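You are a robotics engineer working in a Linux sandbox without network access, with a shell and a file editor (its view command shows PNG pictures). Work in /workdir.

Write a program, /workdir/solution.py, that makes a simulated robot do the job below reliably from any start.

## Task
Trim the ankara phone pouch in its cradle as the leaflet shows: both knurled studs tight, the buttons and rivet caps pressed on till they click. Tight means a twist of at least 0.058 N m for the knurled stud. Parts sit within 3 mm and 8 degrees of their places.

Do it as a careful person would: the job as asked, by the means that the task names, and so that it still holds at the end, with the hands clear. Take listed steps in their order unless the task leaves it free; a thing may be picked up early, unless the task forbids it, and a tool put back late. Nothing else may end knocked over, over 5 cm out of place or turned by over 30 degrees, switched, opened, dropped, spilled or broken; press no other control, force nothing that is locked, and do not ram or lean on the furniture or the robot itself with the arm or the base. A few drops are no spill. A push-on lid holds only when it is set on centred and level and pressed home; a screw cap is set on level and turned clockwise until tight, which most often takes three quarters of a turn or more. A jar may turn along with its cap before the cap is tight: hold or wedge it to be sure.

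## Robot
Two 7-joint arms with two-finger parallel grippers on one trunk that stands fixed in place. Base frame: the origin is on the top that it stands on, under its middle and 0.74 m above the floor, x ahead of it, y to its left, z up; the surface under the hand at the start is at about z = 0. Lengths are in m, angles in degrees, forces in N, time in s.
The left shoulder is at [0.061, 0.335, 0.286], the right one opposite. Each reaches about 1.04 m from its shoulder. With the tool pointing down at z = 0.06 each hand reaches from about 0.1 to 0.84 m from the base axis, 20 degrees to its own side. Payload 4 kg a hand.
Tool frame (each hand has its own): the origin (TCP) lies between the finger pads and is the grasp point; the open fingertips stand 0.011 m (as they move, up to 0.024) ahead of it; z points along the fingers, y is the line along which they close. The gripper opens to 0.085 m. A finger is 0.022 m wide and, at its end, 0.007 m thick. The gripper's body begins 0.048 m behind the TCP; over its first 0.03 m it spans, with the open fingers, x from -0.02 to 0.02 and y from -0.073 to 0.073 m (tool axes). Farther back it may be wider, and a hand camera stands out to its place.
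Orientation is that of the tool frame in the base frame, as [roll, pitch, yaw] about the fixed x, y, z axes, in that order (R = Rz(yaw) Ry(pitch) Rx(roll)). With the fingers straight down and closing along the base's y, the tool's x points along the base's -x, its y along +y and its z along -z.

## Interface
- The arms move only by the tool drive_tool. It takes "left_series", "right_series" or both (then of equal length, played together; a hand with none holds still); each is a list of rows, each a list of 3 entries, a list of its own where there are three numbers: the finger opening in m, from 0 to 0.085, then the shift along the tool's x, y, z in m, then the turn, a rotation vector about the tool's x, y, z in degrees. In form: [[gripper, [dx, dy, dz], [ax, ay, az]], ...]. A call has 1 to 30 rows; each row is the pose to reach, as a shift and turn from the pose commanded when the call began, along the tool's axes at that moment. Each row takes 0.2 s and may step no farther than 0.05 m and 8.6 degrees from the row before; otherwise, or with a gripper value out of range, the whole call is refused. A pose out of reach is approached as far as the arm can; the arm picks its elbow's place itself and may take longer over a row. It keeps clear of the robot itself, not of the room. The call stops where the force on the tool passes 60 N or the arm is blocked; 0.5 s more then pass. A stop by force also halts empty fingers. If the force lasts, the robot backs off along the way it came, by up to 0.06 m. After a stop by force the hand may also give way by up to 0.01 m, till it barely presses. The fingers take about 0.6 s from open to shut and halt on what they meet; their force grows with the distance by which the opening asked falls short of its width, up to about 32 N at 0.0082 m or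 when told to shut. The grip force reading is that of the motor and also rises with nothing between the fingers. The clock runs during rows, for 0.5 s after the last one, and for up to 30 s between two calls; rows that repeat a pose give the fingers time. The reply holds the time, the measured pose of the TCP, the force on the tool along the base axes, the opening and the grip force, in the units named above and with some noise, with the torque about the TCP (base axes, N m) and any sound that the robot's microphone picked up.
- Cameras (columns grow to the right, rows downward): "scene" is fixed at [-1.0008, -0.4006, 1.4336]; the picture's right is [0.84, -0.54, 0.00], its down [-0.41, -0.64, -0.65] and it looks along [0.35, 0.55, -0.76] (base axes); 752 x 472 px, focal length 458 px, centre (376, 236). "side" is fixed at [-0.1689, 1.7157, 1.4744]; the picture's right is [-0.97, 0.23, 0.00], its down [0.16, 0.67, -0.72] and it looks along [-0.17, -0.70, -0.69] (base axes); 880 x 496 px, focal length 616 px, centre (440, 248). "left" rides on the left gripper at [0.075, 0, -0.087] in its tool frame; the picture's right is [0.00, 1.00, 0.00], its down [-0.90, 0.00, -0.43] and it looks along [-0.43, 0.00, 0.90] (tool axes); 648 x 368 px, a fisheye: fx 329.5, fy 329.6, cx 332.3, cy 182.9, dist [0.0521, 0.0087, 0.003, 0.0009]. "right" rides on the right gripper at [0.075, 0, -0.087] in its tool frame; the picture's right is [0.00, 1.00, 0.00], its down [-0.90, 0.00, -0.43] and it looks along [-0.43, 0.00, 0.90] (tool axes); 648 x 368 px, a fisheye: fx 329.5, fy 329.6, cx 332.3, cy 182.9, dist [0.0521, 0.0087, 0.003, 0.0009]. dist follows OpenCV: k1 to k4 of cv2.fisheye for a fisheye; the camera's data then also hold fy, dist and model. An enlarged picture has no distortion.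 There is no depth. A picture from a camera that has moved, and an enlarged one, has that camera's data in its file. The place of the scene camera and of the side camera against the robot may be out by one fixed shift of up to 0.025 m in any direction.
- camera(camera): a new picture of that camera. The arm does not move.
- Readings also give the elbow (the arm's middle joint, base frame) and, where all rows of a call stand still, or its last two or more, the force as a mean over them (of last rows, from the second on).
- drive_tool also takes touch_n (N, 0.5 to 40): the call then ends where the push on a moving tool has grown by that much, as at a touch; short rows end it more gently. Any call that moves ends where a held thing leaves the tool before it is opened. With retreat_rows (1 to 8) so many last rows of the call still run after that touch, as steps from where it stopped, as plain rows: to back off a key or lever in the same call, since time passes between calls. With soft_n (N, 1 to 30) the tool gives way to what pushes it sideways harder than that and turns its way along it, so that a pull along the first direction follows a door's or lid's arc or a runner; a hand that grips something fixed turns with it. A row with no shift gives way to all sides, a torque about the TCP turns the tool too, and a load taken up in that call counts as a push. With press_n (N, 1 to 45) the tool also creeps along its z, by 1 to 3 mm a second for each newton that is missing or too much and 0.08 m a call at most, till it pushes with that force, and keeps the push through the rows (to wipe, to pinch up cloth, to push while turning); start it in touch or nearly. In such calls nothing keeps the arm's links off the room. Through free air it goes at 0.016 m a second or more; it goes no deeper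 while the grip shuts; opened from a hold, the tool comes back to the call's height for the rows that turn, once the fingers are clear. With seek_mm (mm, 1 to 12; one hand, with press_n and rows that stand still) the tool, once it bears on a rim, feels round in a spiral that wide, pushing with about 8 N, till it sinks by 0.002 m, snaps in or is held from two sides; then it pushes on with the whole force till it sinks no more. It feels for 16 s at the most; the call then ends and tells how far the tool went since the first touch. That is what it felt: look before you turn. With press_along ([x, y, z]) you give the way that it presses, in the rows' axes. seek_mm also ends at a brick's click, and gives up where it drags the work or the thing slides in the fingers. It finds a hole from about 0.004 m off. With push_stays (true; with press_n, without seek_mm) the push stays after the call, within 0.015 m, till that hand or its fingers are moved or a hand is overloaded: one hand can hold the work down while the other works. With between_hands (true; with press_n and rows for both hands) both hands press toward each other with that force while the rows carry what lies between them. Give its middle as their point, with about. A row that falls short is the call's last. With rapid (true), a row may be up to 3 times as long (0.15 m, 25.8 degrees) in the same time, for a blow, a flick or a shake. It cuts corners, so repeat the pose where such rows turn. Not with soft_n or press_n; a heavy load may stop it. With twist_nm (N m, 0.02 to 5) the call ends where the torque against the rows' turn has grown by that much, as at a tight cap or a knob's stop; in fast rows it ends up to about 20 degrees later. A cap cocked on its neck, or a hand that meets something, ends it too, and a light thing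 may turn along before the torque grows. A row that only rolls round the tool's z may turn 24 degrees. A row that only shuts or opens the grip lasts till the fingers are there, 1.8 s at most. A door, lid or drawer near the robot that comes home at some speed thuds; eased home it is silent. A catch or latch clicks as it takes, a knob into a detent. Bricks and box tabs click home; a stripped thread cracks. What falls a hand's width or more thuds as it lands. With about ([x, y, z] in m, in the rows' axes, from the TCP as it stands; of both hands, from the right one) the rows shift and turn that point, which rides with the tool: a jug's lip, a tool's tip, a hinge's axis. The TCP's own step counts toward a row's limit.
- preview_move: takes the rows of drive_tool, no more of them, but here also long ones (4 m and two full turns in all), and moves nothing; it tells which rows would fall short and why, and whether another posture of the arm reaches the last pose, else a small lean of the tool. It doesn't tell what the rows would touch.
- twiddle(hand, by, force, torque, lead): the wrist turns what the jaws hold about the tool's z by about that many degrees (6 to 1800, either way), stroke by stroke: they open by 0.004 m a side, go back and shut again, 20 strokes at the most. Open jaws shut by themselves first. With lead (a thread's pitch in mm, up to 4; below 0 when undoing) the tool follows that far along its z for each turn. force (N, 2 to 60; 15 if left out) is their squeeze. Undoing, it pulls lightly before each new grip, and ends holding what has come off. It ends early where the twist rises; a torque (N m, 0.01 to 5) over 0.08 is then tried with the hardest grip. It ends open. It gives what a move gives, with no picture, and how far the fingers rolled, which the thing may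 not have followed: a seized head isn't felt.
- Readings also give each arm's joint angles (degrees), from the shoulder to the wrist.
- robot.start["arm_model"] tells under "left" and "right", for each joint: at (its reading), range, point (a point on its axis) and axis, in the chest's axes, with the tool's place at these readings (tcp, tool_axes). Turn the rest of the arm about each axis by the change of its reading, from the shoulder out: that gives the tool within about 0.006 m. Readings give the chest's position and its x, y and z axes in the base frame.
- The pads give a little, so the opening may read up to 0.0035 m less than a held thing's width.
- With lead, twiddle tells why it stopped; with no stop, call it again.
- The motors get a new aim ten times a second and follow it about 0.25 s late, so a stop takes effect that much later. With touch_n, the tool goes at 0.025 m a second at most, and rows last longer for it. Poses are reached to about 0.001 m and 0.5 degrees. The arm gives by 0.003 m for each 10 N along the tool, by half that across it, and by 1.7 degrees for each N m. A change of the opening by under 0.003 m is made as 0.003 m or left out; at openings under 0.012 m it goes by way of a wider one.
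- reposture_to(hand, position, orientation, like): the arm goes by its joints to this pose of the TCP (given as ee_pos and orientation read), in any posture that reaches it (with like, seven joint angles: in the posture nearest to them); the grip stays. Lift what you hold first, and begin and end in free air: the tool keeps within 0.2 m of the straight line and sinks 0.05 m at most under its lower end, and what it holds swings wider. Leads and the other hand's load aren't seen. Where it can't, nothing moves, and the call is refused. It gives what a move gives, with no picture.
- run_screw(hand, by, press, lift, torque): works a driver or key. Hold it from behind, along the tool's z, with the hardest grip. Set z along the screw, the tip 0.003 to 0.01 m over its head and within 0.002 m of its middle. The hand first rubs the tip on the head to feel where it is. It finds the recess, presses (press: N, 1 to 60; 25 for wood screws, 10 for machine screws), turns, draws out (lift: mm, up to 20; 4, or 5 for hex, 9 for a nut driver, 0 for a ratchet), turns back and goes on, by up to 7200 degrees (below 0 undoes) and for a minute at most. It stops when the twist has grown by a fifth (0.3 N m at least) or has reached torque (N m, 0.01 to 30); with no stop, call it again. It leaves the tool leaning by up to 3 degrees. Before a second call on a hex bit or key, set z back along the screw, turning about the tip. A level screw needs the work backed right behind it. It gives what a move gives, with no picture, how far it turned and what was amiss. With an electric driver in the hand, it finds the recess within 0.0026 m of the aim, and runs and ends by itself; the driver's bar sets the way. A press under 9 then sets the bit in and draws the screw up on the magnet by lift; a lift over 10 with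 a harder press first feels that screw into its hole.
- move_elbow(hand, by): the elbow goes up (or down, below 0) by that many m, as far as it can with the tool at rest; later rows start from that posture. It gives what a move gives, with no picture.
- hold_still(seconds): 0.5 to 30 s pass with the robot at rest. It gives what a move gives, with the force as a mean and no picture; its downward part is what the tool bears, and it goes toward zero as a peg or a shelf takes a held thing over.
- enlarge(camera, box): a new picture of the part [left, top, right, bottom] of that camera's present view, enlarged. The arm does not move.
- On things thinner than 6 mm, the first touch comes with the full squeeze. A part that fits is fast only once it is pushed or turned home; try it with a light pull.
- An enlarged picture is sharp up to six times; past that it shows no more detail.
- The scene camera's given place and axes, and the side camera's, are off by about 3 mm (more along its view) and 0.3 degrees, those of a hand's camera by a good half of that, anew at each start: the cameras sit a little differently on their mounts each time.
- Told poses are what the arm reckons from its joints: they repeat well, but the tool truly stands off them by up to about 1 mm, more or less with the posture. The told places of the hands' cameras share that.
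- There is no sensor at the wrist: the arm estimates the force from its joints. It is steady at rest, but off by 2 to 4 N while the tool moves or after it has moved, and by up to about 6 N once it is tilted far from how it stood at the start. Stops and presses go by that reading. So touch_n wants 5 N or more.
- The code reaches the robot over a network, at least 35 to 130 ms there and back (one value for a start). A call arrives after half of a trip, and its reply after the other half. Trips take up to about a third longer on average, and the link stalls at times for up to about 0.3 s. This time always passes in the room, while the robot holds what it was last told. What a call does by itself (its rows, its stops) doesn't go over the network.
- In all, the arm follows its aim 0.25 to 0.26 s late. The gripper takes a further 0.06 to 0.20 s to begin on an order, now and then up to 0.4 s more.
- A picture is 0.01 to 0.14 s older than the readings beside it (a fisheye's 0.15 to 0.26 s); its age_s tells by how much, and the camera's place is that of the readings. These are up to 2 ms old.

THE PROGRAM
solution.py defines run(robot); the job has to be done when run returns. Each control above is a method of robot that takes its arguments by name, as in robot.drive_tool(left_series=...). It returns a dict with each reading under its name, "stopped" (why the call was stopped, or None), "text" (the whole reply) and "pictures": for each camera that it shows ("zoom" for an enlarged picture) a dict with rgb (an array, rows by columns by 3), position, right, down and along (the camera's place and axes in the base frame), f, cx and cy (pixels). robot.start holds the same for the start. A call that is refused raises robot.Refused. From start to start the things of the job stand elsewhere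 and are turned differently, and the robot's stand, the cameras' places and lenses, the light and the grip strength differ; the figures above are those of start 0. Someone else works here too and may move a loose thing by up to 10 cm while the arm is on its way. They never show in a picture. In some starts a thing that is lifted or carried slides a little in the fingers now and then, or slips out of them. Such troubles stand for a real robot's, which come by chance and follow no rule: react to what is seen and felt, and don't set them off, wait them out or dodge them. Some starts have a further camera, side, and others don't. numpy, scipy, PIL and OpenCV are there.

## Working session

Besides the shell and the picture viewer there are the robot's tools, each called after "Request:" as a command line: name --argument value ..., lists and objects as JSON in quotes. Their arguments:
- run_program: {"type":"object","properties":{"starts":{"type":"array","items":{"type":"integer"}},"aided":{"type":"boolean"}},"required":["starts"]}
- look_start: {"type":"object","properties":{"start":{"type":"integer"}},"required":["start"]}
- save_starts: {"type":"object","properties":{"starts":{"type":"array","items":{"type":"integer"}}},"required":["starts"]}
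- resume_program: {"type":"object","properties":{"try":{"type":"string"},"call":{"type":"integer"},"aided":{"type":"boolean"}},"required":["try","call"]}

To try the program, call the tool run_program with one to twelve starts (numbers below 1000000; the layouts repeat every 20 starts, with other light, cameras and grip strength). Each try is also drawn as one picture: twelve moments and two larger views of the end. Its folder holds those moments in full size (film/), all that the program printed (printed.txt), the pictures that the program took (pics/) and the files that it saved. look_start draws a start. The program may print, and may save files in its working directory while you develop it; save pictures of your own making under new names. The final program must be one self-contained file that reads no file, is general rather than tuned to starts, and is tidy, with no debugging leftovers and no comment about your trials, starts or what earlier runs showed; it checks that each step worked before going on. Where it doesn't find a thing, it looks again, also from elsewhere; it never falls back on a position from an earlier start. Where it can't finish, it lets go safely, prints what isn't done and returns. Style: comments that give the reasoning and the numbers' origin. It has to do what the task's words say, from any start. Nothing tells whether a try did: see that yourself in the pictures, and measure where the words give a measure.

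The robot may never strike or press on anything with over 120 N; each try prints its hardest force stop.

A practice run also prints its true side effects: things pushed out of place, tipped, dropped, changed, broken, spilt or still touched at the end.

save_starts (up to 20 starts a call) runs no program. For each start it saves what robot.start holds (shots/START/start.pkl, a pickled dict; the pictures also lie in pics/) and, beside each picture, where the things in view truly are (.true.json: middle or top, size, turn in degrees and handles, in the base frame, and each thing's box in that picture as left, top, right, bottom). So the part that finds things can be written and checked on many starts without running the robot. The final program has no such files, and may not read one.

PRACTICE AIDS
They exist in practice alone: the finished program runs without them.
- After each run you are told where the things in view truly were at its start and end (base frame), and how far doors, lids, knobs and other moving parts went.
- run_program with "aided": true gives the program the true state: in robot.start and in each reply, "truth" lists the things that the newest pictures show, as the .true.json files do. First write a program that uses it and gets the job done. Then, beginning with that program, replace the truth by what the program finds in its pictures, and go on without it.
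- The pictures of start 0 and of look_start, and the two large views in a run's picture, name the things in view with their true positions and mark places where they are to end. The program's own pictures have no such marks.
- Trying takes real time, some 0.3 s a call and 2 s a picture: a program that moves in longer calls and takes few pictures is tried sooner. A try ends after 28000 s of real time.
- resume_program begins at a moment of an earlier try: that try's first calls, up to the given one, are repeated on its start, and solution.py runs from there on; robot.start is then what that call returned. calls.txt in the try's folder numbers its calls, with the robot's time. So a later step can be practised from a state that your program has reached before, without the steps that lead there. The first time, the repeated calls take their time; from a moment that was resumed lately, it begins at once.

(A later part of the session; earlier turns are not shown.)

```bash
        for along in (-0.06, 0.0, 0.06, -0.13, 0.13):
            spot = np.array([*self.pouch.place([along, 0.112, 0.0])[:2], BOARD_Z + 0.012])
            room = min(block.gap_to(spot) for block in self.blocks if block.top > BOARD_Z + MM)
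            crowded = max(0.0, 0.02 + norm(self.kind.size) / 2 - room) / (3 * MM)
            for yaw in hand.easy_yaw + np.arange(-135, 136, 30):
                stance = Stance(spot - attitude(yaw, lean)[:, 2] * fingertip(self.gap), yaw, lean)
                spots.append((crowded + self.cost(hand, stance, 8 * MM),
                              stance.shifted((self.HOVER - 0.012) * Z)))
        return sorted(spots, key=lambda spot: spot[0])

    def to_free_spot(self, hands):
        """Plans that lay a part down as near upright as a change of lean brings it.  The board
        allows about 85 degrees at a time, so a part that is upside down goes by its side."""
        kind, plans = self.kind, []
        asides = (0.0,) if kind.flat else np.array([0, 3, -3, 6, -6]) * MM
        for hand in hands:
            spots = {lean: self.free_spots(hand, lean)[:6:2] for lean in range(-30, 61, 15)}
            for lean, aside in itertools.product((0, 10, -10, 20, -20, 30, -30, 45), asides):
                for plan in self.picks(hand, lean, aside):
                    held = plan.pick.pose.inverse() @ self.pose
                    for end_lean, ends in spots.items():
                        axes = attitude(0.0, end_lean)
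                        tilt = Pose(held.at, axes @ held.axes).tilt
                        corner = axes[2, 2] * fingertip(self.gap) - 11 * MM * abs(axes[2, 0])
                        fall = max(0.0, (held.place(kind.cloud) @ axes[2]).min() - corner)
                        cost = (plan.cost + (abs(lean) + abs(end_lean)) / 30 + fall / (3 * MM)
                                + tilt / 5 + abs(wrap(tilt, 90)) / 5)
                        plans += [replace(plan, cost=cost + more, drop=drop) for more, drop in ends]
        return plans
'''
s=s.replace('''    wrist = [*circle(48, -85, count=12), *circle(50, -200, count=12)]''','''    wrist = [point for z in (-85, -130, -200, -310) for point in circle(50, z, count=8)]''')
open(p,'w').write(s)
p='dev/src/00_head.py'; s=open(p).read()
s=s.replace('import dataclass, field','import dataclass, field, replace')
open(p,'w').write(s)
E
cat > dev/src/60_job.py <<'E'


# --------------------------------------------------------------------------------- job

class Job:
    CARRY_Z = 0.09     # of the TCP: a held part then clears a stud on its post by 15 mm
    TRIES = 8          # for each step

    def __init__(self, robot):
        self.robot = robot
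        self.right, self.left = Hand(robot, "right"), Hand(robot, "left")
        self.hands = self.right, self.left
        self.pouch = self.leaflet = None
        self.loose = {}        # kind -> likely poses of loose parts, best first
        self.stands = []       # blocks for the stands that have been emptied
        self.mounted = []      # places whose part is on its pin
        self.done = []         # places whose part is also fastened
        self.failures = []     # (hand, stance) at which a grip or a placing went wrong
        self.attempt = 0       # at the present step; later ones look from elsewhere
        self.heard = 0         # clicks before the present step

    # ---- getting about

    def route(self, start, goal):
        """Waypoints to a goal, over the parts.  The camera stands out 0.1 m, so the wrist turns
        only in a lane between the robot's trunk and the leaflet, and nearly upright."""
        if start.near(goal, 0.075, 10):
            top = max(start.at[2], goal.at[2])
            return [start.raised(top), goal.raised(top), goal]
        far = self.leaflet.foot.at[0] - 0.135 if self.leaflet else 0.38
        ends = [s.raised(max(s.at[2], self.CARRY_Z)) for s in (start, goal)]
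        lane = [Stance(np.array([np.clip(s.at[0], 0.22, far), *s.at[1:]]), s.yaw,
                       float(np.clip(s.lean, -22, 22))) for s in ends]
        return [ends[0], *lane, ends[1], goal]

    def travel(self, hand, goal, step=0.04, rest=2):
        self.clear_way_for(hand)
        hand.move(*self.route(hand.stance, goal), step=step, rest=rest)

    def park(self, hand):
        """Takes a hand up and out to its own side."""
        goal = Stance(np.array([0.35, -0.3 if hand is self.right else 0.62, 0.3]), hand.easy_yaw + 40)
        if not hand.stance.near(goal, 0.02, 10):
            hand.move(*self.route(hand.stance, goal))

    def clear_way_for(self, hand):
        self.park(self.left if hand is self.right else self.right)

    def in_reach(self, hand, *stances):
        """Whether a hand can travel to these stances in turn, once the other has made way."""
        if not all(hand.comfortable(stance) for stance in stances):
            return False
        self.clear_way_for(hand)
        legs = zip((hand.stance, *stances), stances)
        return hand.reaches([point for leg in legs for point in self.route(*leg)])

    def vantage(self, hand, point, yaws, distance, sidestep=0.0):
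        """A stance in reach, as upright as may be, from which a hand sees a point, and one
        beside it."""
        for lean, yaw, side in itertools.product((0, 10, -10, 20, -20), yaws, {sidestep, -sidestep}):
            stance = facing(point, yaw, lean, distance)
            pair = stance.shifted(side * stance.pose.axes[:, 1]), stance
            if (all(clearance(s, hand.OPEN, [], self.leaflet) > 0.015 for s in pair)
                    and self.in_reach(hand, *pair)):
                return pair
        return None

    # ---- looking round

    def overview(self, hand, x, y, leans):
        """Wide pictures from 0.3 m up, steep and slanting, each also enlarged in two halves."""
        views = []
        at = np.array([x, y, 0.3]) + [(0, 0, 0), (-0.04, 0.05, 0), (0.02, -0.05, 0)][self.attempt % 3]
        for lean in leans:
            stance = Stance(at, 0.0 if hand is self.right else -15.0, lean)
            if self.in_reach(hand, stance):
                hand.gap = hand.OPEN
                self.travel(hand, stance)
                views += [hand.picture(), hand.enlarge([40, 0, 340, 230]),
                          hand.enlarge([324, 0, 624, 230])]
        return views

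    def find_pouch(self):
        """Finds the pouch in wide pictures, and gives them."""
        views = []
        for y in (0.08, -0.15, 0.2):
            views += self.overview(self.right, 0.33, y, (22, -8))
            pose = spot_pouch([view for view in views if view.dist is not None])
            if pose:
                self.pouch = self.pouch or Pouch(pose)
                # If it has not been moved, the pose from close by is the better one.
                if norm(pose.at - self.pouch.pose.at) > 6 * MM or abs(wrap(pose.yaw - self.pouch.pose.yaw)) > 3:
                    self.pouch.pose, self.stands = pose, []
                return views
        raise Trouble("the pouch is not to be seen")

    def plain(self, views, kind):
        """Views without what is known to look like a kind of part: the print, mounted parts."""
        if kind.colour == "navy":
            views = [self.pouch.without_print(view) for view in views]
        for place in self.mounted:
            if place.kind.colour == kind.colour or (kind, place.kind) == (CAP, WHITE):
                views = [v.painted(v.cover(place.kind, place.on(self.pouch.pose))) for v in views]
        return views

    def survey(self):
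        """Looks over the table within reach and lists where the parts still wanted seem to be."""
        views = self.find_pouch()
        x, y = self.pouch.pose.at[:2]
        views += self.overview(self.right, x + 0.03, y - 0.31, (-8, 22))
        views += self.overview(self.left, x + 0.06, max(y + 0.33, 0.5), (22, 0))
        self.leaflet = self.leaflet or Leaflet([v for v in views if v.dist is not None], self.pouch.pose)
        # Large parts come first and claim their ground: a corner of the band looks like a strap.
        claimed, plain, self.loose = [], {}, {}
        for kind in sorted(filter(self.wanted, KINDS), key=lambda kind: -kind.size.prod()):
            if kind.colour not in plain:
                plain[kind.colour] = self.plain(views, kind)
            # A level of 11 mm cuts a stud on the table or on the board; the rest lie higher.
            level = Pose.level(x + 0.06, y - 0.06, 11 * MM if kind is STUD else 21 * MM)
            points = grid(level, 0.3, 0.48, 3 * MM if kind.flat else 1.5 * MM)
            poses = [pose for _, pose in candidates(plain[kind.colour], kind, points, 14)
                     if self.is_free(kind, pose.at, claimed)]
            # Of two like parts the one nearer the pouch goes first, for it may be in the way.
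            likely = sorted(poses[:self.wanted(kind)], key=lambda p: norm(p.at - self.pouch.pose.at))
            self.loose[kind] = likely + poses[len(likely):5]
            claimed += [(kind, pose) for pose in likely]

    def wanted(self, kind):
        return sum(place.kind is kind and place not in self.mounted for place in LEAFLET_STEPS)

    def is_free(self, kind, point, claimed):
        """Rules out the leaflet's own pictures, and parts of this colour that are known."""
        x, y, _ = self.leaflet.foot.local(point)
        return not (x > -4 * MM and abs(y) < 0.225 + 0.3 * x) and not any(
            other.colour == kind.colour and block_of(other, pose).gap_to(point) < 4 * MM
            for other, pose in claimed)

    def calibrate(self, hand):
        """Corrects a hand camera's mount on the bare pins, and learns the pouch's print."""
        views, poses = [], []
        hand.gap = hand.OPEN
        middle = self.pouch.pose.place([9 * MM, 0, 0])
        for distance in (0.12, 0.14):
            for yaw in (0, -90, -180) if hand is self.right else (-90, -180, -270):
                stances = self.vantage(hand, middle, [yaw, yaw - 30, yaw + 30], distance)
                if stances:
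                    self.travel(hand, stances[0], rest=4)
                    view = hand.look(middle, 0.09)
                    share, pose = fit_pins(view, self.pouch.pose)
                    if share > SEEN:
                        views.append(view)
                        poses.append(pose)
            if len(views) >= 3:
                mount, pose, misfit = solve_mount(views, poses)
                if misfit < 0.5 * MM:
                    hand.mount, self.pouch.pose = mount, pose
                    for view in views:
                        self.pouch.learn(view, fit_outline([view], PINS, pose, SLIDE + RISE + SPIN)[1])
                    return
        raise Trouble(f"the {hand.side} camera does not make out the pins")

    def relocate(self, hand, point):
        """Finds the pouch anew round a point, in the frame of this hand as it stands."""
        if not any(self.pouch.locate(hand.look(point, radius)) for radius in (0.06, 0.09)):
            raise Trouble("the pouch's print is not recognised")

    def inspect(self, kind, point):
        """A part's pose from two close pictures 60 mm apart, or None if it is not there."""
        yaws = np.roll([0, 45, -45, 90, -90, 135, -135], -3 * self.attempt)
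        for hand in sorted(self.hands, key=lambda hand: abs(norm(point - hand.shoulder) - 0.45)):
            stances = self.vantage(hand, point, hand.easy_yaw + yaws, 0.09, 0.06)
            if stances:
                hand.gap, views = hand.OPEN, []
                for stance in stances:
                    self.travel(hand, stance, rest=3)
                    views.append(hand.look(point, 0.022 + 0.55 * kind.size.max()))
                return measure(views, self.plain(views, kind), kind, point)
        return None

    def find(self, kind):
        """The pose of a loose part."""
        while self.loose.get(kind):
            pose = self.inspect(kind, self.loose[kind].pop(0).at)
            if pose:
                self.loose[kind] = [other for other in self.loose[kind]
                                    if norm((other.at - pose.at)[:2]) > 0.012]
                return pose
        raise Trouble(f"no loose {kind.name} is to be seen")

    def refit(self, hand, kind, pose, reach):
        """A part's pose in a new picture, from a good guess; None if it is not there."""
        view = hand.look(pose.place(kind.middle), 0.55 * kind.size.max() + reach + 3 * MM)
        spin = SPIN if kind.flat else []
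        tries = [slide_outline([view], kind, pose.nudged(np.r_[np.zeros(5), off]), reach)
                 for off in ((-3, -1.5, 0, 1.5, 3) if spin else (0,))]
        share, pose = fit_outline([view], kind, max(tries, key=lambda t: t[0])[1], SLIDE + spin)
        return pose if share > 0.7 * SEEN else None

    # ---- taking a part

    def planner(self, kind, pose):
        """A planner that knows the fixture, the mounted parts and the other loose ones."""
        blocks = fixture_blocks(self.pouch.pose) + self.stands
        blocks += [block_of(place.kind, place.on(self.pouch.pose)) for place in self.mounted]
        for other, poses in self.loose.items():
            blocks += [block_of(other, guess.shifted(-4 * MM * Z))
                       for guess in poses[:self.wanted(other) - (other is kind)]
                       if norm((guess.at - pose.place(kind.middle))[:2]) > 12 * MM]
        return Planner(kind, pose, self.pouch.pose, blocks, self.leaflet, self.failures)

    def plan(self, place, pose):
        """The best plan in reach.  A part that does not lie square and upright, or leaves the
        fingers too little room, is first laid down on a free spot."""
        planner = self.planner(place.kind, pose)
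        plans = planner.to_seat(self.hands, place) if pose.tilt < 0.01 else []
        if min((plan.cost for plan in plans), default=math.inf) > 12:
            plans += [replace(plan, cost=plan.cost + 12) for plan in planner.to_free_spot(self.hands)]
        plans = sorted((plan for plan in plans if plan.cost < 100), key=lambda plan: plan.cost)
        # Plans are tried in bands of like cost, hand by hand, since the other hand has to make
        # way for each trial.  Those of a band are much alike, so only some are tried.
        for _, band in itertools.groupby(plans, lambda plan: (plan.cost - plans[0].cost) // 5):
            band = list(band)
            for hand in dict.fromkeys(plan.hand for plan in band):
                own = [plan for plan in band if plan.hand is hand]
                for plan in own[:3] + own[3::max(1, len(own) // 8)]:
                    if self.in_reach(hand, plan.pick, plan.drop):
                        return plan
        raise Trouble(f"there is no room to grip the {place.kind.name}")

    def grip(self, plan, kind, pose):
        """Grips a part and measures how it lies in the fingers."""
        hand, width = plan.hand, grip_width(kind, pose)
        hand.gap = width + 2 * MARGIN
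        height = pose.place(kind.cloud)[:, 2].max() - underside(kind, pose) + 8 * MM
        self.travel(hand, plan.pick.shifted(height * Z), rest=3)
        seen = self.refit(hand, kind, pose, 4.5 * MM)
        if not seen:
            raise Trouble(f"the {kind.name} is no longer where it was")
        stance, _ = grip_stance(kind, seen, plan.pick.yaw + wrap(seen.yaw - pose.yaw), plan.pick.lean,
                                plan.aside)
        hand.move(stance.shifted(height * Z))
        hand.settle(stance.at + height * Z, tolerance=0.6 * MM)
        if hand.sink(height, step=3 * MM, force=8) and hand.tool.at[2] > stance.at[2] + 1.5 * MM:
            raise Trouble(f"the fingers met something beside the {kind.name}")
        if kind.flat and not on_stand(kind, pose):
            # There are only 4 mm to take hold of, so the fingertips feel for the ground.
            hand.sink(5 * MM, step=0.8 * MM)
            hand.back_off(fingertip(width) - fingertip(hand.gap))
        else:
            hand.settle(stance.at, tolerance=0.5 * MM)
        # 5 mm short of the width squeezes with about 27 N, which marks none of the parts.
        hand.set_gap(width - 5 * MM)
        # The closing fingers centre the part between them.
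        held = hand.tool.inverse() @ seen
        held.at[1] -= held.place(kind.middle)[1]
        hand.load = Load(kind, held, width)
        hand.check_hold()
        seen = self.refit(hand, kind, hand.tool @ held, 2 * MM)
        if seen:
            hand.load.held = hand.tool.inverse() @ seen
        if on_stand(kind, pose):
            self.stands.append(Block(pose, tuple(0.33 * kind.size[:2]), STAND_Z + 5 * MM * kind.snaps))
        hand.lift(0.012, step=0.004)

    def lay_down(self, hand, stance):
        """Lays the held part on the board under a stance."""
        kind = hand.load.kind
        self.travel(hand, stance, step=0.025)
        hand.sink(Planner.HOVER + 5 * MM, step=2 * MM)
        hand.back_off(MM)
        self.loose.setdefault(kind, []).insert(0, Pose((hand.tool @ hand.load.held).place(kind.middle)))
        hand.let_go()

    # ---- setting it on its pins

    def clicked(self):
        return self.right.clicks + self.left.clicks > self.heard

    def set_down(self, hand, place, drop):
        """Carries the held part to its place and lowers it until it sits on its pins."""
        kind, load, hover = place.kind, hand.load, (place.pin + 4) * MM

        def height():
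            return (hand.tool @ load.held).at[2] - place.on(self.pouch.pose).at[2]

        self.travel(hand, drop.shifted(hover * Z), step=0.025, rest=3)
        for _ in range(3):
            hand.check_hold()
            self.relocate(hand, place.on(self.pouch.pose).at)
            seen = self.refit(hand, kind, hand.tool @ load.held, 2.5 * MM) or hand.tool @ load.held
            load.held, target = hand.tool.inverse() @ seen, place.on(self.pouch.pose)
            askew = wrap(target.yaw - seen.yaw, 180) if kind.flat else 0.0
            hand.move(Stance(hand.stance.at + target.at - seen.at + (hover - 2 * MM) * Z,
                             hand.stance.yaw + askew, hand.stance.lean), rest=1)
            hand.settle(target.at + (hover - 2 * MM) * Z, load.held.at)
            hand.sink(hover + (1 - place.loose) * MM)
            hand.check_hold()
            if not place.on_pins(height()):
                # The rim has caught on the pin's tip: feel round for the hole.
                hand.push(12, 1.0, seek_mm=3)
            if place.on_pins(height()) or self.clicked():
                hand.let_go()
                return
            hand.back_off(hover - height())
        raise Trouble(f"the {kind.name} does not go onto its pin")

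    def bring(self, place):
        """Gets a loose part onto its pins; gives the hand that is nearest then."""
        kind = place.kind
        for _ in range(6):
            pose = self.find(kind)
            if place.holds(self.pouch.pose, pose):
                return self.right
            plan = self.plan(place, pose)
            try:
                self.grip(plan, kind, pose)
                if plan.to_seat:
                    self.set_down(plan.hand, place, plan.drop)
                    return plan.hand
                self.lay_down(plan.hand, plan.drop)
            except Trouble:
                self.failures.append((plan.hand, plan.hand.stance))
                raise
        raise Trouble(f"the {kind.name} does not come to lie upright")

    # ---- fastening

    def over_seat(self, place, hand):
        """Brings a hand straight over a seat, free to turn; this hand if it can."""
        above = place.on(self.pouch.pose).at * [1, 1, 0] + (POUCH_Z + 0.085) * Z
        for hand in dict.fromkeys((hand, *self.hands)):
            yaws = [hand.stance.yaw, *(hand.easy_yaw + np.array([0, -60, 60]))]
            for yaw in np.roll(yaws, -self.attempt):
                low = Stance(above - 0.06 * Z, yaw)
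                if (all(hand.comfortable(Stance(low.at, yaw + more)) for more in (-60, 60))
                        and self.in_reach(hand, Stance(above, yaw), low)):
                    hand.gap = hand.OPEN
                    self.travel(hand, Stance(above, yaw), rest=3)
                    return hand
        raise Trouble(f"no hand reaches straight down on the {place.kind.name}")

    def height_on_pins(self, hand, place):
        """How far above its seat a picture shows a part; infinite if it is not there."""
        kind = place.kind
        self.relocate(hand, place.on(self.pouch.pose).at)
        target = place.on(self.pouch.pose)
        view = hand.look(target.place(kind.middle), 0.55 * kind.size.max() + 8 * MM)
        tries = [slide_outline([view], kind, target.shifted(rise * MM * Z), 0.35 * MM)
                 for rise in np.arange(-1, place.pin + 1, 0.5)]
        pose = max(tries, key=lambda t: t[0])[1]
        share, fitted = fit_outline([view], kind, pose, SLIDE + (SPIN if kind.flat else []))
        if share < 0.8 * SEEN:
            return math.inf
        # The part is on the pin's axis, so where the line of sight to it passes that axis.
        sight = fitted.at - view.camera.at
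        along = (target.at - view.camera.at)[:2] @ sight[:2] / (sight[:2] @ sight[:2])
        return view.camera.at[2] + along * sight[2] - target.at[2]

    def press_home(self, hand, place):
        """Presses a button or cap with the shut fingertips until it clicks.  The grip alone
        could not: a part slides in it at about 27 N."""
        above = place.on(self.pouch.pose).at + (place.kind.size[2] + 7 * MM + fingertip(0.0)) * Z
        hand.set_gap(0.0)
        hand.move(Stance(above, hand.stance.yaw), step=0.02)
        hand.settle(above, tolerance=0.5 * MM)
        hand.sink(10 * MM)
        for force in (25, 45, 45):
            if not self.clicked():
                hand.push(force, 1.4)
        hand.back_off(0.02)

    def screw_home(self, hand, place):
        """Runs a stud down its post and tightens it."""
        width = STUD.size[0]
        # At 5 mm over the strap the fingertips hold the knurl all the way down, and they pass
        # over the strap's own pin and D-ring.
        axis = place.on(self.pouch.pose).at + (5 * MM + fingertip(width)) * Z
        hand.set_gap(width + 2 * MARGIN)
        hand.move(Stance(axis + 0.017 * Z, hand.stance.yaw), step=0.02)
        hand.settle(axis + 0.017 * Z)
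        if hand.sink(0.017, step=3 * MM, force=8):
            raise Trouble("the fingers met something beside the stud")
        # The thread's 4.7 mm at a pitch of 0.7 mm are 2400 degrees.  The twist asked for is about
        # twice the 0.058 N m that count as tight, and it has to come up twice running.
        yaw, stops = hand.stance.yaw, 0
        for _ in range(8):
            hand.settle(axis)
            hand.set_gap(width - 3.5 * MM)
            stopped = hand.twiddle(by=720, force=20, torque=0.11, lead=0.7)
            hand.set_gap(width + 1.5 * MARGIN)
            hand.move(Stance(hand.stance.at, yaw))
            stops = stops + 1 if "rose to the torque" in str(stopped) else 0
            if stops == 2:
                hand.back_off(0.02)
                return
        raise Trouble("the stud does not come tight")

    def fasten(self, place, hand):
        """Checks in a picture that a part is on its pins, and screws or presses it home."""
        kind = place.kind
        hand = self.over_seat(place, self.right if kind is STUD else hand)
        if not self.clicked() and not place.on_pins(self.height_on_pins(hand, place)):
            self.mounted.remove(place)
            raise Trouble(f"the {kind.name} is not on its pin")
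        if kind is STUD:
            self.screw_home(hand, place)
        elif kind.snaps and not self.clicked():
            self.press_home(hand, place)
        # A stud has to be down by its 4.7 mm.  A click tells more surely than a picture that a
        # button has gone down its 1.2 mm, so the picture counts only where none was heard.
        if kind is STUD or (kind.snaps and not self.clicked()):
            height = self.height_on_pins(self.over_seat(place, hand), place)
            if height > (2 * MM if kind is STUD else 0.7 * MM):
                raise Trouble(f"the {kind.name} is not home")

    # ---- the whole

    def free_hands(self):
        """After a mishap: lays down what is still held, and takes both hands up and away."""
        for hand in sorted(self.hands, key=lambda hand: hand.tool.at[2]):
            if hand.holds_load() and not self.clicked():
                hand.back_off(0.02)
                planner = self.planner(hand.load.kind, hand.tool @ hand.load.held)
                for _, stance in planner.free_spots(hand, hand.stance.lean)[:20]:
                    if self.in_reach(hand, stance):
                        self.lay_down(hand, stance)
                        break
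            if hand.load or hand.tool.at[2] < self.CARRY_Z:
                hand.let_go()
            try:
                self.park(hand)
            except Trouble:
                hand.unwind()

    def prepare(self):
        if not self.attempt:
            self.survey()
        for hand in (self.left, self.right):
            self.calibrate(hand)

    def fit(self, place):
        """One step of the leaflet."""
        hand = self.right
        if place not in self.mounted:
            if self.attempt:
                # A part that was let go or slipped over its pin may well sit on it.
                self.loose[place.kind].insert(0, Pose(place.on(self.pouch.pose).place(place.kind.middle)))
            hand = self.bring(place)
            self.mounted.append(place)
        self.fasten(place, hand)
        self.done.append(place)

    def persist(self, step, *arguments):
        """Does a step; after a mishap it takes stock of the table and tries again."""
        self.heard, self.failures = self.right.clicks + self.left.clicks, []
        for self.attempt in range(self.TRIES):
            try:
                if self.attempt:
                    self.free_hands()
                    self.survey()
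                return step(*arguments)
            except (Trouble, self.robot.Refused) as trouble:
                print(f"Mishap: {trouble}")
        raise Trouble("the step keeps failing")

    def trim(self):
        self.persist(self.prepare)
        for place in LEAFLET_STEPS:
            self.persist(self.fit, place)


def run(robot):
    job = Job(robot)
    for step in (job.trim, job.free_hands):
        try:
            step()
        except (Trouble, robot.Refused) as trouble:
            print(f"Giving up: {trouble}")
    missing = [place.kind.name for place in LEAFLET_STEPS if place not in job.done]
    print("Not done: " + ", ".join(missing) if missing else "The pouch is trimmed.")
E
python3 - <<'E'
p='/workdir/dev/src/10_parts.py'; s=open(p).read()
s=s.replace("CAP = domed_part(\"rivet cap\", \"chrome\", 7, 8.4, 4.8)\n","CAP = domed_part(\"rivet cap\", \"chrome\", 7, 8.4, 4.8)\nKINDS = STRAP, STUD, TAB, LARGE, WHITE, ORANGE, GREEN, BAND, CAP\n")
open(p,'w').write(s)
p='/workdir/dev/trace.py'; s=open(p).read()
s=s.replace('''"Plan(%.1f %s %s %s a%.0f)" % (v.cost, v.hand.side, _fmt(v.pick), _fmt(v.drop), v.aside * 1000)''','''"Plan(%.1f %s %s %s a%.0f%s)" % (v.cost, v.hand.side, _fmt(v.pick), _fmt(v.drop), v.aside * 1000, "" if v.to_seat else " BENCH")''')
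s=s.replace('''("find_pouch", "survey", "calibrate", "mount", "grip", "set_down", "press_home", "screw_home", "inspect", "tip_over", "recover", "put_aside", "review", "fasten")''','''("survey", "calibrate", "fit", "grip", "set_down", "press_home", "screw_home", "inspect", "lay_down", "free_hands", "fasten", "shove")''')
a=s.index('Job.on_pins ='); b=s.index('_loc = ')
s=s[:a]+'''Place.on_pins = _wrap(Place.on_pins, "on_pins")
Hand.check_hold = _wrap(Hand.check_hold, "hold", lambda a, r: " gap %.1f F %.0f W %s held %s" % (a[0].read("finger_gap") * 1000, a[0].read("grasp_force"), a[0].read("wrist_force"), _fmt(a[0].load.held.place(a[0].load.kind.middle))))
'''+s[b:]
s=s.replace('''def fit_outline(v, k, p, free):
    r = _fo(v, k, p, free);''','''def fit_outline(v, k, p, *free):
    r = _fo(v, k, p, *free);''')
s=s.replace('''_log("locate %s %s" % (r, _fmt(s.pose))); return r''','''_S["copy"] or _log("locate %s %s" % (r, _fmt(s.pose))); return r''')
s=s.replace('''Pouch.locate = _locate
''','''Pouch.locate = _locate
_wp = Pouch.without_print; _S["copy"] = False
def _wpr(s, v):
    _S["copy"] = True; r = _wp(s, v); _S["copy"] = False; return r
Pouch.without_print = _wpr
''')
s=s.replace('",".join(q[-6:])','",".join(q[-2:])')
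s=s.replace('''_run = run
''','''_run = run
_print = print
def print(*a): _log("PRINT " + " ".join(map(str, a))); _print(" ".join(map(str, a))[:70])
''')
open(p,'w').write(s)
E
dev/build.sh dev/trace.py; cat > /tmp/t.py <<'E'
import sys,time; sys.path.insert(0,'/workdir/dev')
import pickle
exec(open('/workdir/solution.py').read().replace('open("trace.txt", "w")','sys.stdout'))
st=pickle.load(open('/workdir/shots/4/start.pkl','rb'))
class R: start=st
job=Job(R); job.pouch=Pouch(Pose.level(.252,.2,.027,-90))
job.leaflet=Leaflet.__new__(Leaflet); job.leaflet.foot=Pose.level(.48,.25,0,0)
job.in_reach=lambda *a: True
def rest(kind,axes,x,y,z): return centred(kind,axes,np.array([x,y,z-((kind.cloud-kind.middle)@axes[2]).min()]))
S=LEAFLET_STEPS
for place,pose in [(S[2],Pose.level(.1468,.1504,0)),(S[2],rest(STUD,turn(Y,180),.3,-.1,0)),(S[2],rest(STUD,turn(Y,180),.364,.2,.009)),(S[2],rest(STUD,turn(Z,30)@turn(Y,90),.364,.2,.009)),(S[2],rest(STUD,turn(Z,120)@turn(Y,90),.364,.2,.009)),
  (S[6],rest(WHITE,turn(Y,180),.364,.2,.009)),(S[6],rest(WHITE,turn(Y,90),.364,.2,.009)),(S[6],rest(WHITE,turn(Y,30),.26,.24,.027)),(S[10],rest(CAP,turn(Y,180),.364,.2,.009)),
  (S[0],rest(STRAP,turn(Z,-90)@turn(Y,20),.3,.05,.009)),(S[0],rest(STRAP,turn(Z,-90),.364,.2,.009)),(S[9],rest(BAND,turn(Z,-90)@turn(Y,-16),.3,.4,.009)),(S[9],rest(BAND,turn(Z,-90),.327,.39,.017)),(S[4],rest(TAB,turn(Z,-90),.237,.009,.017))]:
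    p=job.plan(place,pose); h=p.pick.pose.inverse()@pose; _print('     end tilt %.0f'%(p.drop.pose@h).tilt, 'width %.1f'%(grip_width(place.kind,pose)*1000))
E
python3 /tmp/t.py | cut -c11-190
```

```text
 plan  knurled35 P(146.8,150.4,0.0 y0.0 t0.0) -> Plan(1.0 right S(146.8,150.4,26.5 y-180 l0) S(287.0,147.0,57.5 y-180 l0) a0)
ilt 0 width 14.5
 !! plan Trouble: there is no room to grip the knurled studTraceback (most recent call last):
  File "/tmp/t.py", line 14, in <module>
    p=job.plan(place,pose); h=p.pick.pose.inverse()@pose; _print('     end tilt %.0f'%(p.drop.pose@h).tilt, 'width %.1f'%(grip_width(place.kind,pose)*1000))
  File "<string>", line 1708, in g
  File "<string>", line 1425, in plan
Trouble: there is no room to grip the knurled stud
```

```bash
cd /workdir && wc -l dev/src/*.py && cat dev/src/00_head.py dev/src/10_parts.py
```

```text
   82 dev/src/00_head.py
  111 dev/src/10_parts.py
   96 dev/src/20_view.py
  282 dev/src/25_find.py
  139 dev/src/30_pouch.py
  249 dev/src/40_hand.py
  238 dev/src/50_plan.py
  480 dev/src/60_job.py
 1677 total
"""Trim the ankara phone pouch as its leaflet shows.

The leaflet's order is: two strap loops, two knurled studs, the closing tab, the large
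button, three covered buttons, the pocket band and two rivet caps.  Every part goes the
same way: it is found in survey pictures, measured from two sides close up, gripped,
measured again in the fingers over its pin, set down by touch, checked in a new picture,
and then screwed or pressed home.

Lengths are in m and angles in degrees.  Sizes of parts and fingers were measured in
enlarged hand-camera pictures; every place comes from the pictures of the present run.
"""
import copy
import itertools
import math
from dataclasses import dataclass, field, replace

import cv2
import numpy as np
from scipy.optimize import least_squares
from scipy.spatial import cKDTree
from scipy.spatial.transform import Rotation

MM = 0.001
X, Y, Z = np.eye(3)


class Trouble(Exception):
    """A step did not work; the text says what was seen or felt."""


def turn(axis, degrees):
    return Rotation.from_rotvec(np.multiply(axis, degrees), degrees=True).as_matrix()


def wrap(degrees, period=360.0):
    return (degrees + period / 2) % period - period / 2


def ramp(value, low, high):
    return np.clip((value - low) / (high - low), 0.0, 1.0)


def norm(vector):
    return float(np.linalg.norm(vector))


@dataclass
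class Pose:
    """A frame: its origin and its axes (as columns) in the frame that holds it."""
    at: np.ndarray
    axes: np.ndarray = field(default_factory=lambda: np.eye(3))

    @staticmethod
    def level(x, y, z, yaw=0.0):
        return Pose(np.array([x, y, z], float), turn(Z, yaw))

    @property
    def yaw(self):
        return math.degrees(math.atan2(self.axes[1, 0], self.axes[0, 0]))

    @property
    def tilt(self):
        return math.degrees(math.acos(np.clip(self.axes[2, 2], -1.0, 1.0)))

    def place(self, points):
        return np.asarray(points) @ self.axes.T + self.at

    def local(self, points):
        return (np.asarray(points) - self.at) @ self.axes

    def inverse(self):
        return Pose(-self.at @ self.axes, self.axes.T)

    def shifted(self, by):
        return Pose(self.at + by, self.axes)

    def nudged(self, step):
        """Shifted by step[:3] and turned about its origin by the rotation vector step[3:]."""
        return Pose(self.at + step[:3], turn(step[3:], 1.0) @ self.axes)

    def __matmul__(self, inner):
        return Pose(self.place(inner.at), self.axes @ inner.axes)


# ------------------------------------------------------------------------------- parts

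def circle(radius, z, x=0.0, y=0.0, count=32):
    angles = np.linspace(0, 2 * np.pi, count, endpoint=False)
    return np.c_[x + radius * np.cos(angles), y + radius * np.sin(angles), np.full(count, z)] * MM


@dataclass(eq=False)
class Kind:
    """A kind of thing.  Its frame stands in the middle of its underside, z up."""
    name: str
    colour: str
    bodies: list           # clouds of points, each the corners of a convex body
    rings: list            # (circle, +1 on the top or -1 underneath): holes and prints
    flat: bool = False
    metal: bool = False
    snaps: bool = False    # it is pressed onto its pin

    def __post_init__(self):
        self.cloud = np.concatenate(self.bodies)
        self.size = np.ptp(self.cloud, axis=0)
        self.middle = np.array([0.0, 0.0, self.size[2] / 2])


def turned(profile, x=0.0, y=0.0, count=48):
    """A turned body, from its (radius, height) profile in mm."""
    return np.concatenate([circle(r, z, x, y, count) for r, z in profile])


def domed_part(name, colour, radius, height, dome):
    """A button or cap: a drum, its lower edge broken, under an elliptic dome."""
    profile = [(radius - 0.5, 0), (radius, 0.5)] + [
        (radius * math.cos(a) + 0.01, height - dome * (1 - math.sin(a)))
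        for a in np.radians(range(0, 91, 15))]
    return Kind(name, colour, [turned(profile)], [(circle(2.5, 0), -1)],
                metal=colour == "chrome", snaps=True)


def flat_part(name, colour, corners, holes, rounding):
    """A 4 mm thick patch with 5 mm holes and rounded edges."""
    edge = [(1.6 + rounding * math.sin(a), z + side * rounding * (1 - math.cos(a)))
            for z, side in ((0, 1), (4, -1)) for a in np.radians([0, 45, 90])]
    body = np.concatenate([turned(edge, x, y, 16)
                           for x, y in corners - (1.6 + rounding) * np.sign(corners)])
    return Kind(name, colour, [body], [(circle(2.5, 4, x, y, 16), 1) for x, y in holes], True)


def rectangle(half_x, half_y):
    return [(half_x, half_y), (-half_x, half_y), (-half_x, -half_y), (half_x, -half_y)]


STRAP = flat_part("strap loop", "navy", rectangle(24, 10), [(-17, 0), (5, 0)], 0.4)
TAB = flat_part("closing tab", "yellow", [(34, 20), (-21.5, 20), (-34, 13), (-34, -13),
                                          (-21.5, -20), (34, -20)], [(-16, 0), (22, 0)], 1.1)
BAND = flat_part("pocket band", "navy", rectangle(24, 45), [(0, 34), (0, -34)], 1.4)
STUD = Kind("knurled stud", "yellow", [turned([(4.5, 0), (7.0, 3), (7.25, 3.5), (7.25, 11.4), (7.0, 12)])],
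            [(circle(2.3, 12), 1), (circle(2.9, 0), -1), (circle(4.0, 0), -1)], metal=True)
LARGE = domed_part("large button", "navy", 13.5, 11, 3)
WHITE, ORANGE, GREEN = (domed_part(colour + " button", colour, 10.5, 10, 3)
                        for colour in ("white", "orange", "green"))
CAP = domed_part("rivet cap", "chrome", 7, 8.4, 4.8)
KINDS = STRAP, STUD, TAB, LARGE, WHITE, ORANGE, GREEN, BAND, CAP

TABLE_Z, BOARD_Z, STAND_Z, POUCH_Z = 0.0, 9 * MM, 17 * MM, 27 * MM
LEVELS = TABLE_Z, BOARD_Z, STAND_Z, POUCH_Z, POUCH_Z + 4 * MM

# The pouch's frame lies in the middle of its top, x toward the tab's end and y toward the
# dotted stripe.  Its 4 mm pins have pointed tips; the two threaded posts are only chamfered.
CLOTH = Kind("pouch", "cloth", [np.c_[rectangle(90, 50), np.zeros(4)] * MM], [], True)
PIN_PLACES = [(-58, 34, 9.7), (-58, -34, 9.7), (-9, 31, 6.2), (-9, 0, 6.2), (-9, -31, 6.2),
              (31, 35, 6.2), (31, -35, 6.2), (38, 0, 10.2), (76, 0, 6.2)]
PINS = Kind("pins", "white",
            [turned([(2, 0), (2, h - 2.5), (0.9, h)], x, y, 16) for x, y, h in PIN_PLACES]
            + [turned([(2, 0), (2, 12.2), (1.3, 13)], 53, y, 16) for y in (35, -35)], [])


@dataclass(eq=False)
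class Place:
    """Where a part belongs.  All in mm: its seat in the pouch's frame, the height of its
    tallest pin above the seat, and how high it rests there before it is fastened."""
    kind: Kind
    seat: tuple
    pin: float
    loose: float = 0.0

    def on(self, pouch):
        return pouch @ Pose.level(*np.multiply(self.seat, MM))

    def on_pins(self, height):
        """A part that missed stands on the tips, 4 mm or more higher than one that went on."""
        return height < (self.loose + 2.4) * MM

    def holds(self, pouch, pose):
        """Whether a part at a pose sits on this place's pins."""
        error = self.on(pouch).inverse() @ pose
        askew = wrap(error.yaw, 180 if self.kind is BAND else 360) if self.kind.flat else 0.0
        return (norm(error.at[:2]) < 3 * MM and self.on_pins(abs(error.at[2]))
                and error.tilt < 12 and abs(askew) < 5)


LEAFLET_STEPS = [
    Place(STRAP, (48, 35, 0), 13), Place(STRAP, (48, -35, 0), 13),
    Place(STUD, (53, 35, 4), 9, 4.7), Place(STUD, (53, -35, 4), 9, 4.7),
    Place(TAB, (54, 0, 0), 10.2),
    Place(LARGE, (38, 0, 4), 6.2, 1.2),
    Place(WHITE, (-9, 31, 0), 6.2, 1.2), Place(ORANGE, (-9, 0, 0), 6.2, 1.2),
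    Place(GREEN, (-9, -31, 0), 6.2, 1.2),
    Place(BAND, (-58, 0, 0), 9.7),
    Place(CAP, (-58, 34, 4), 5.7, 1.5), Place(CAP, (-58, -34, 4), 5.7, 1.5)]
```

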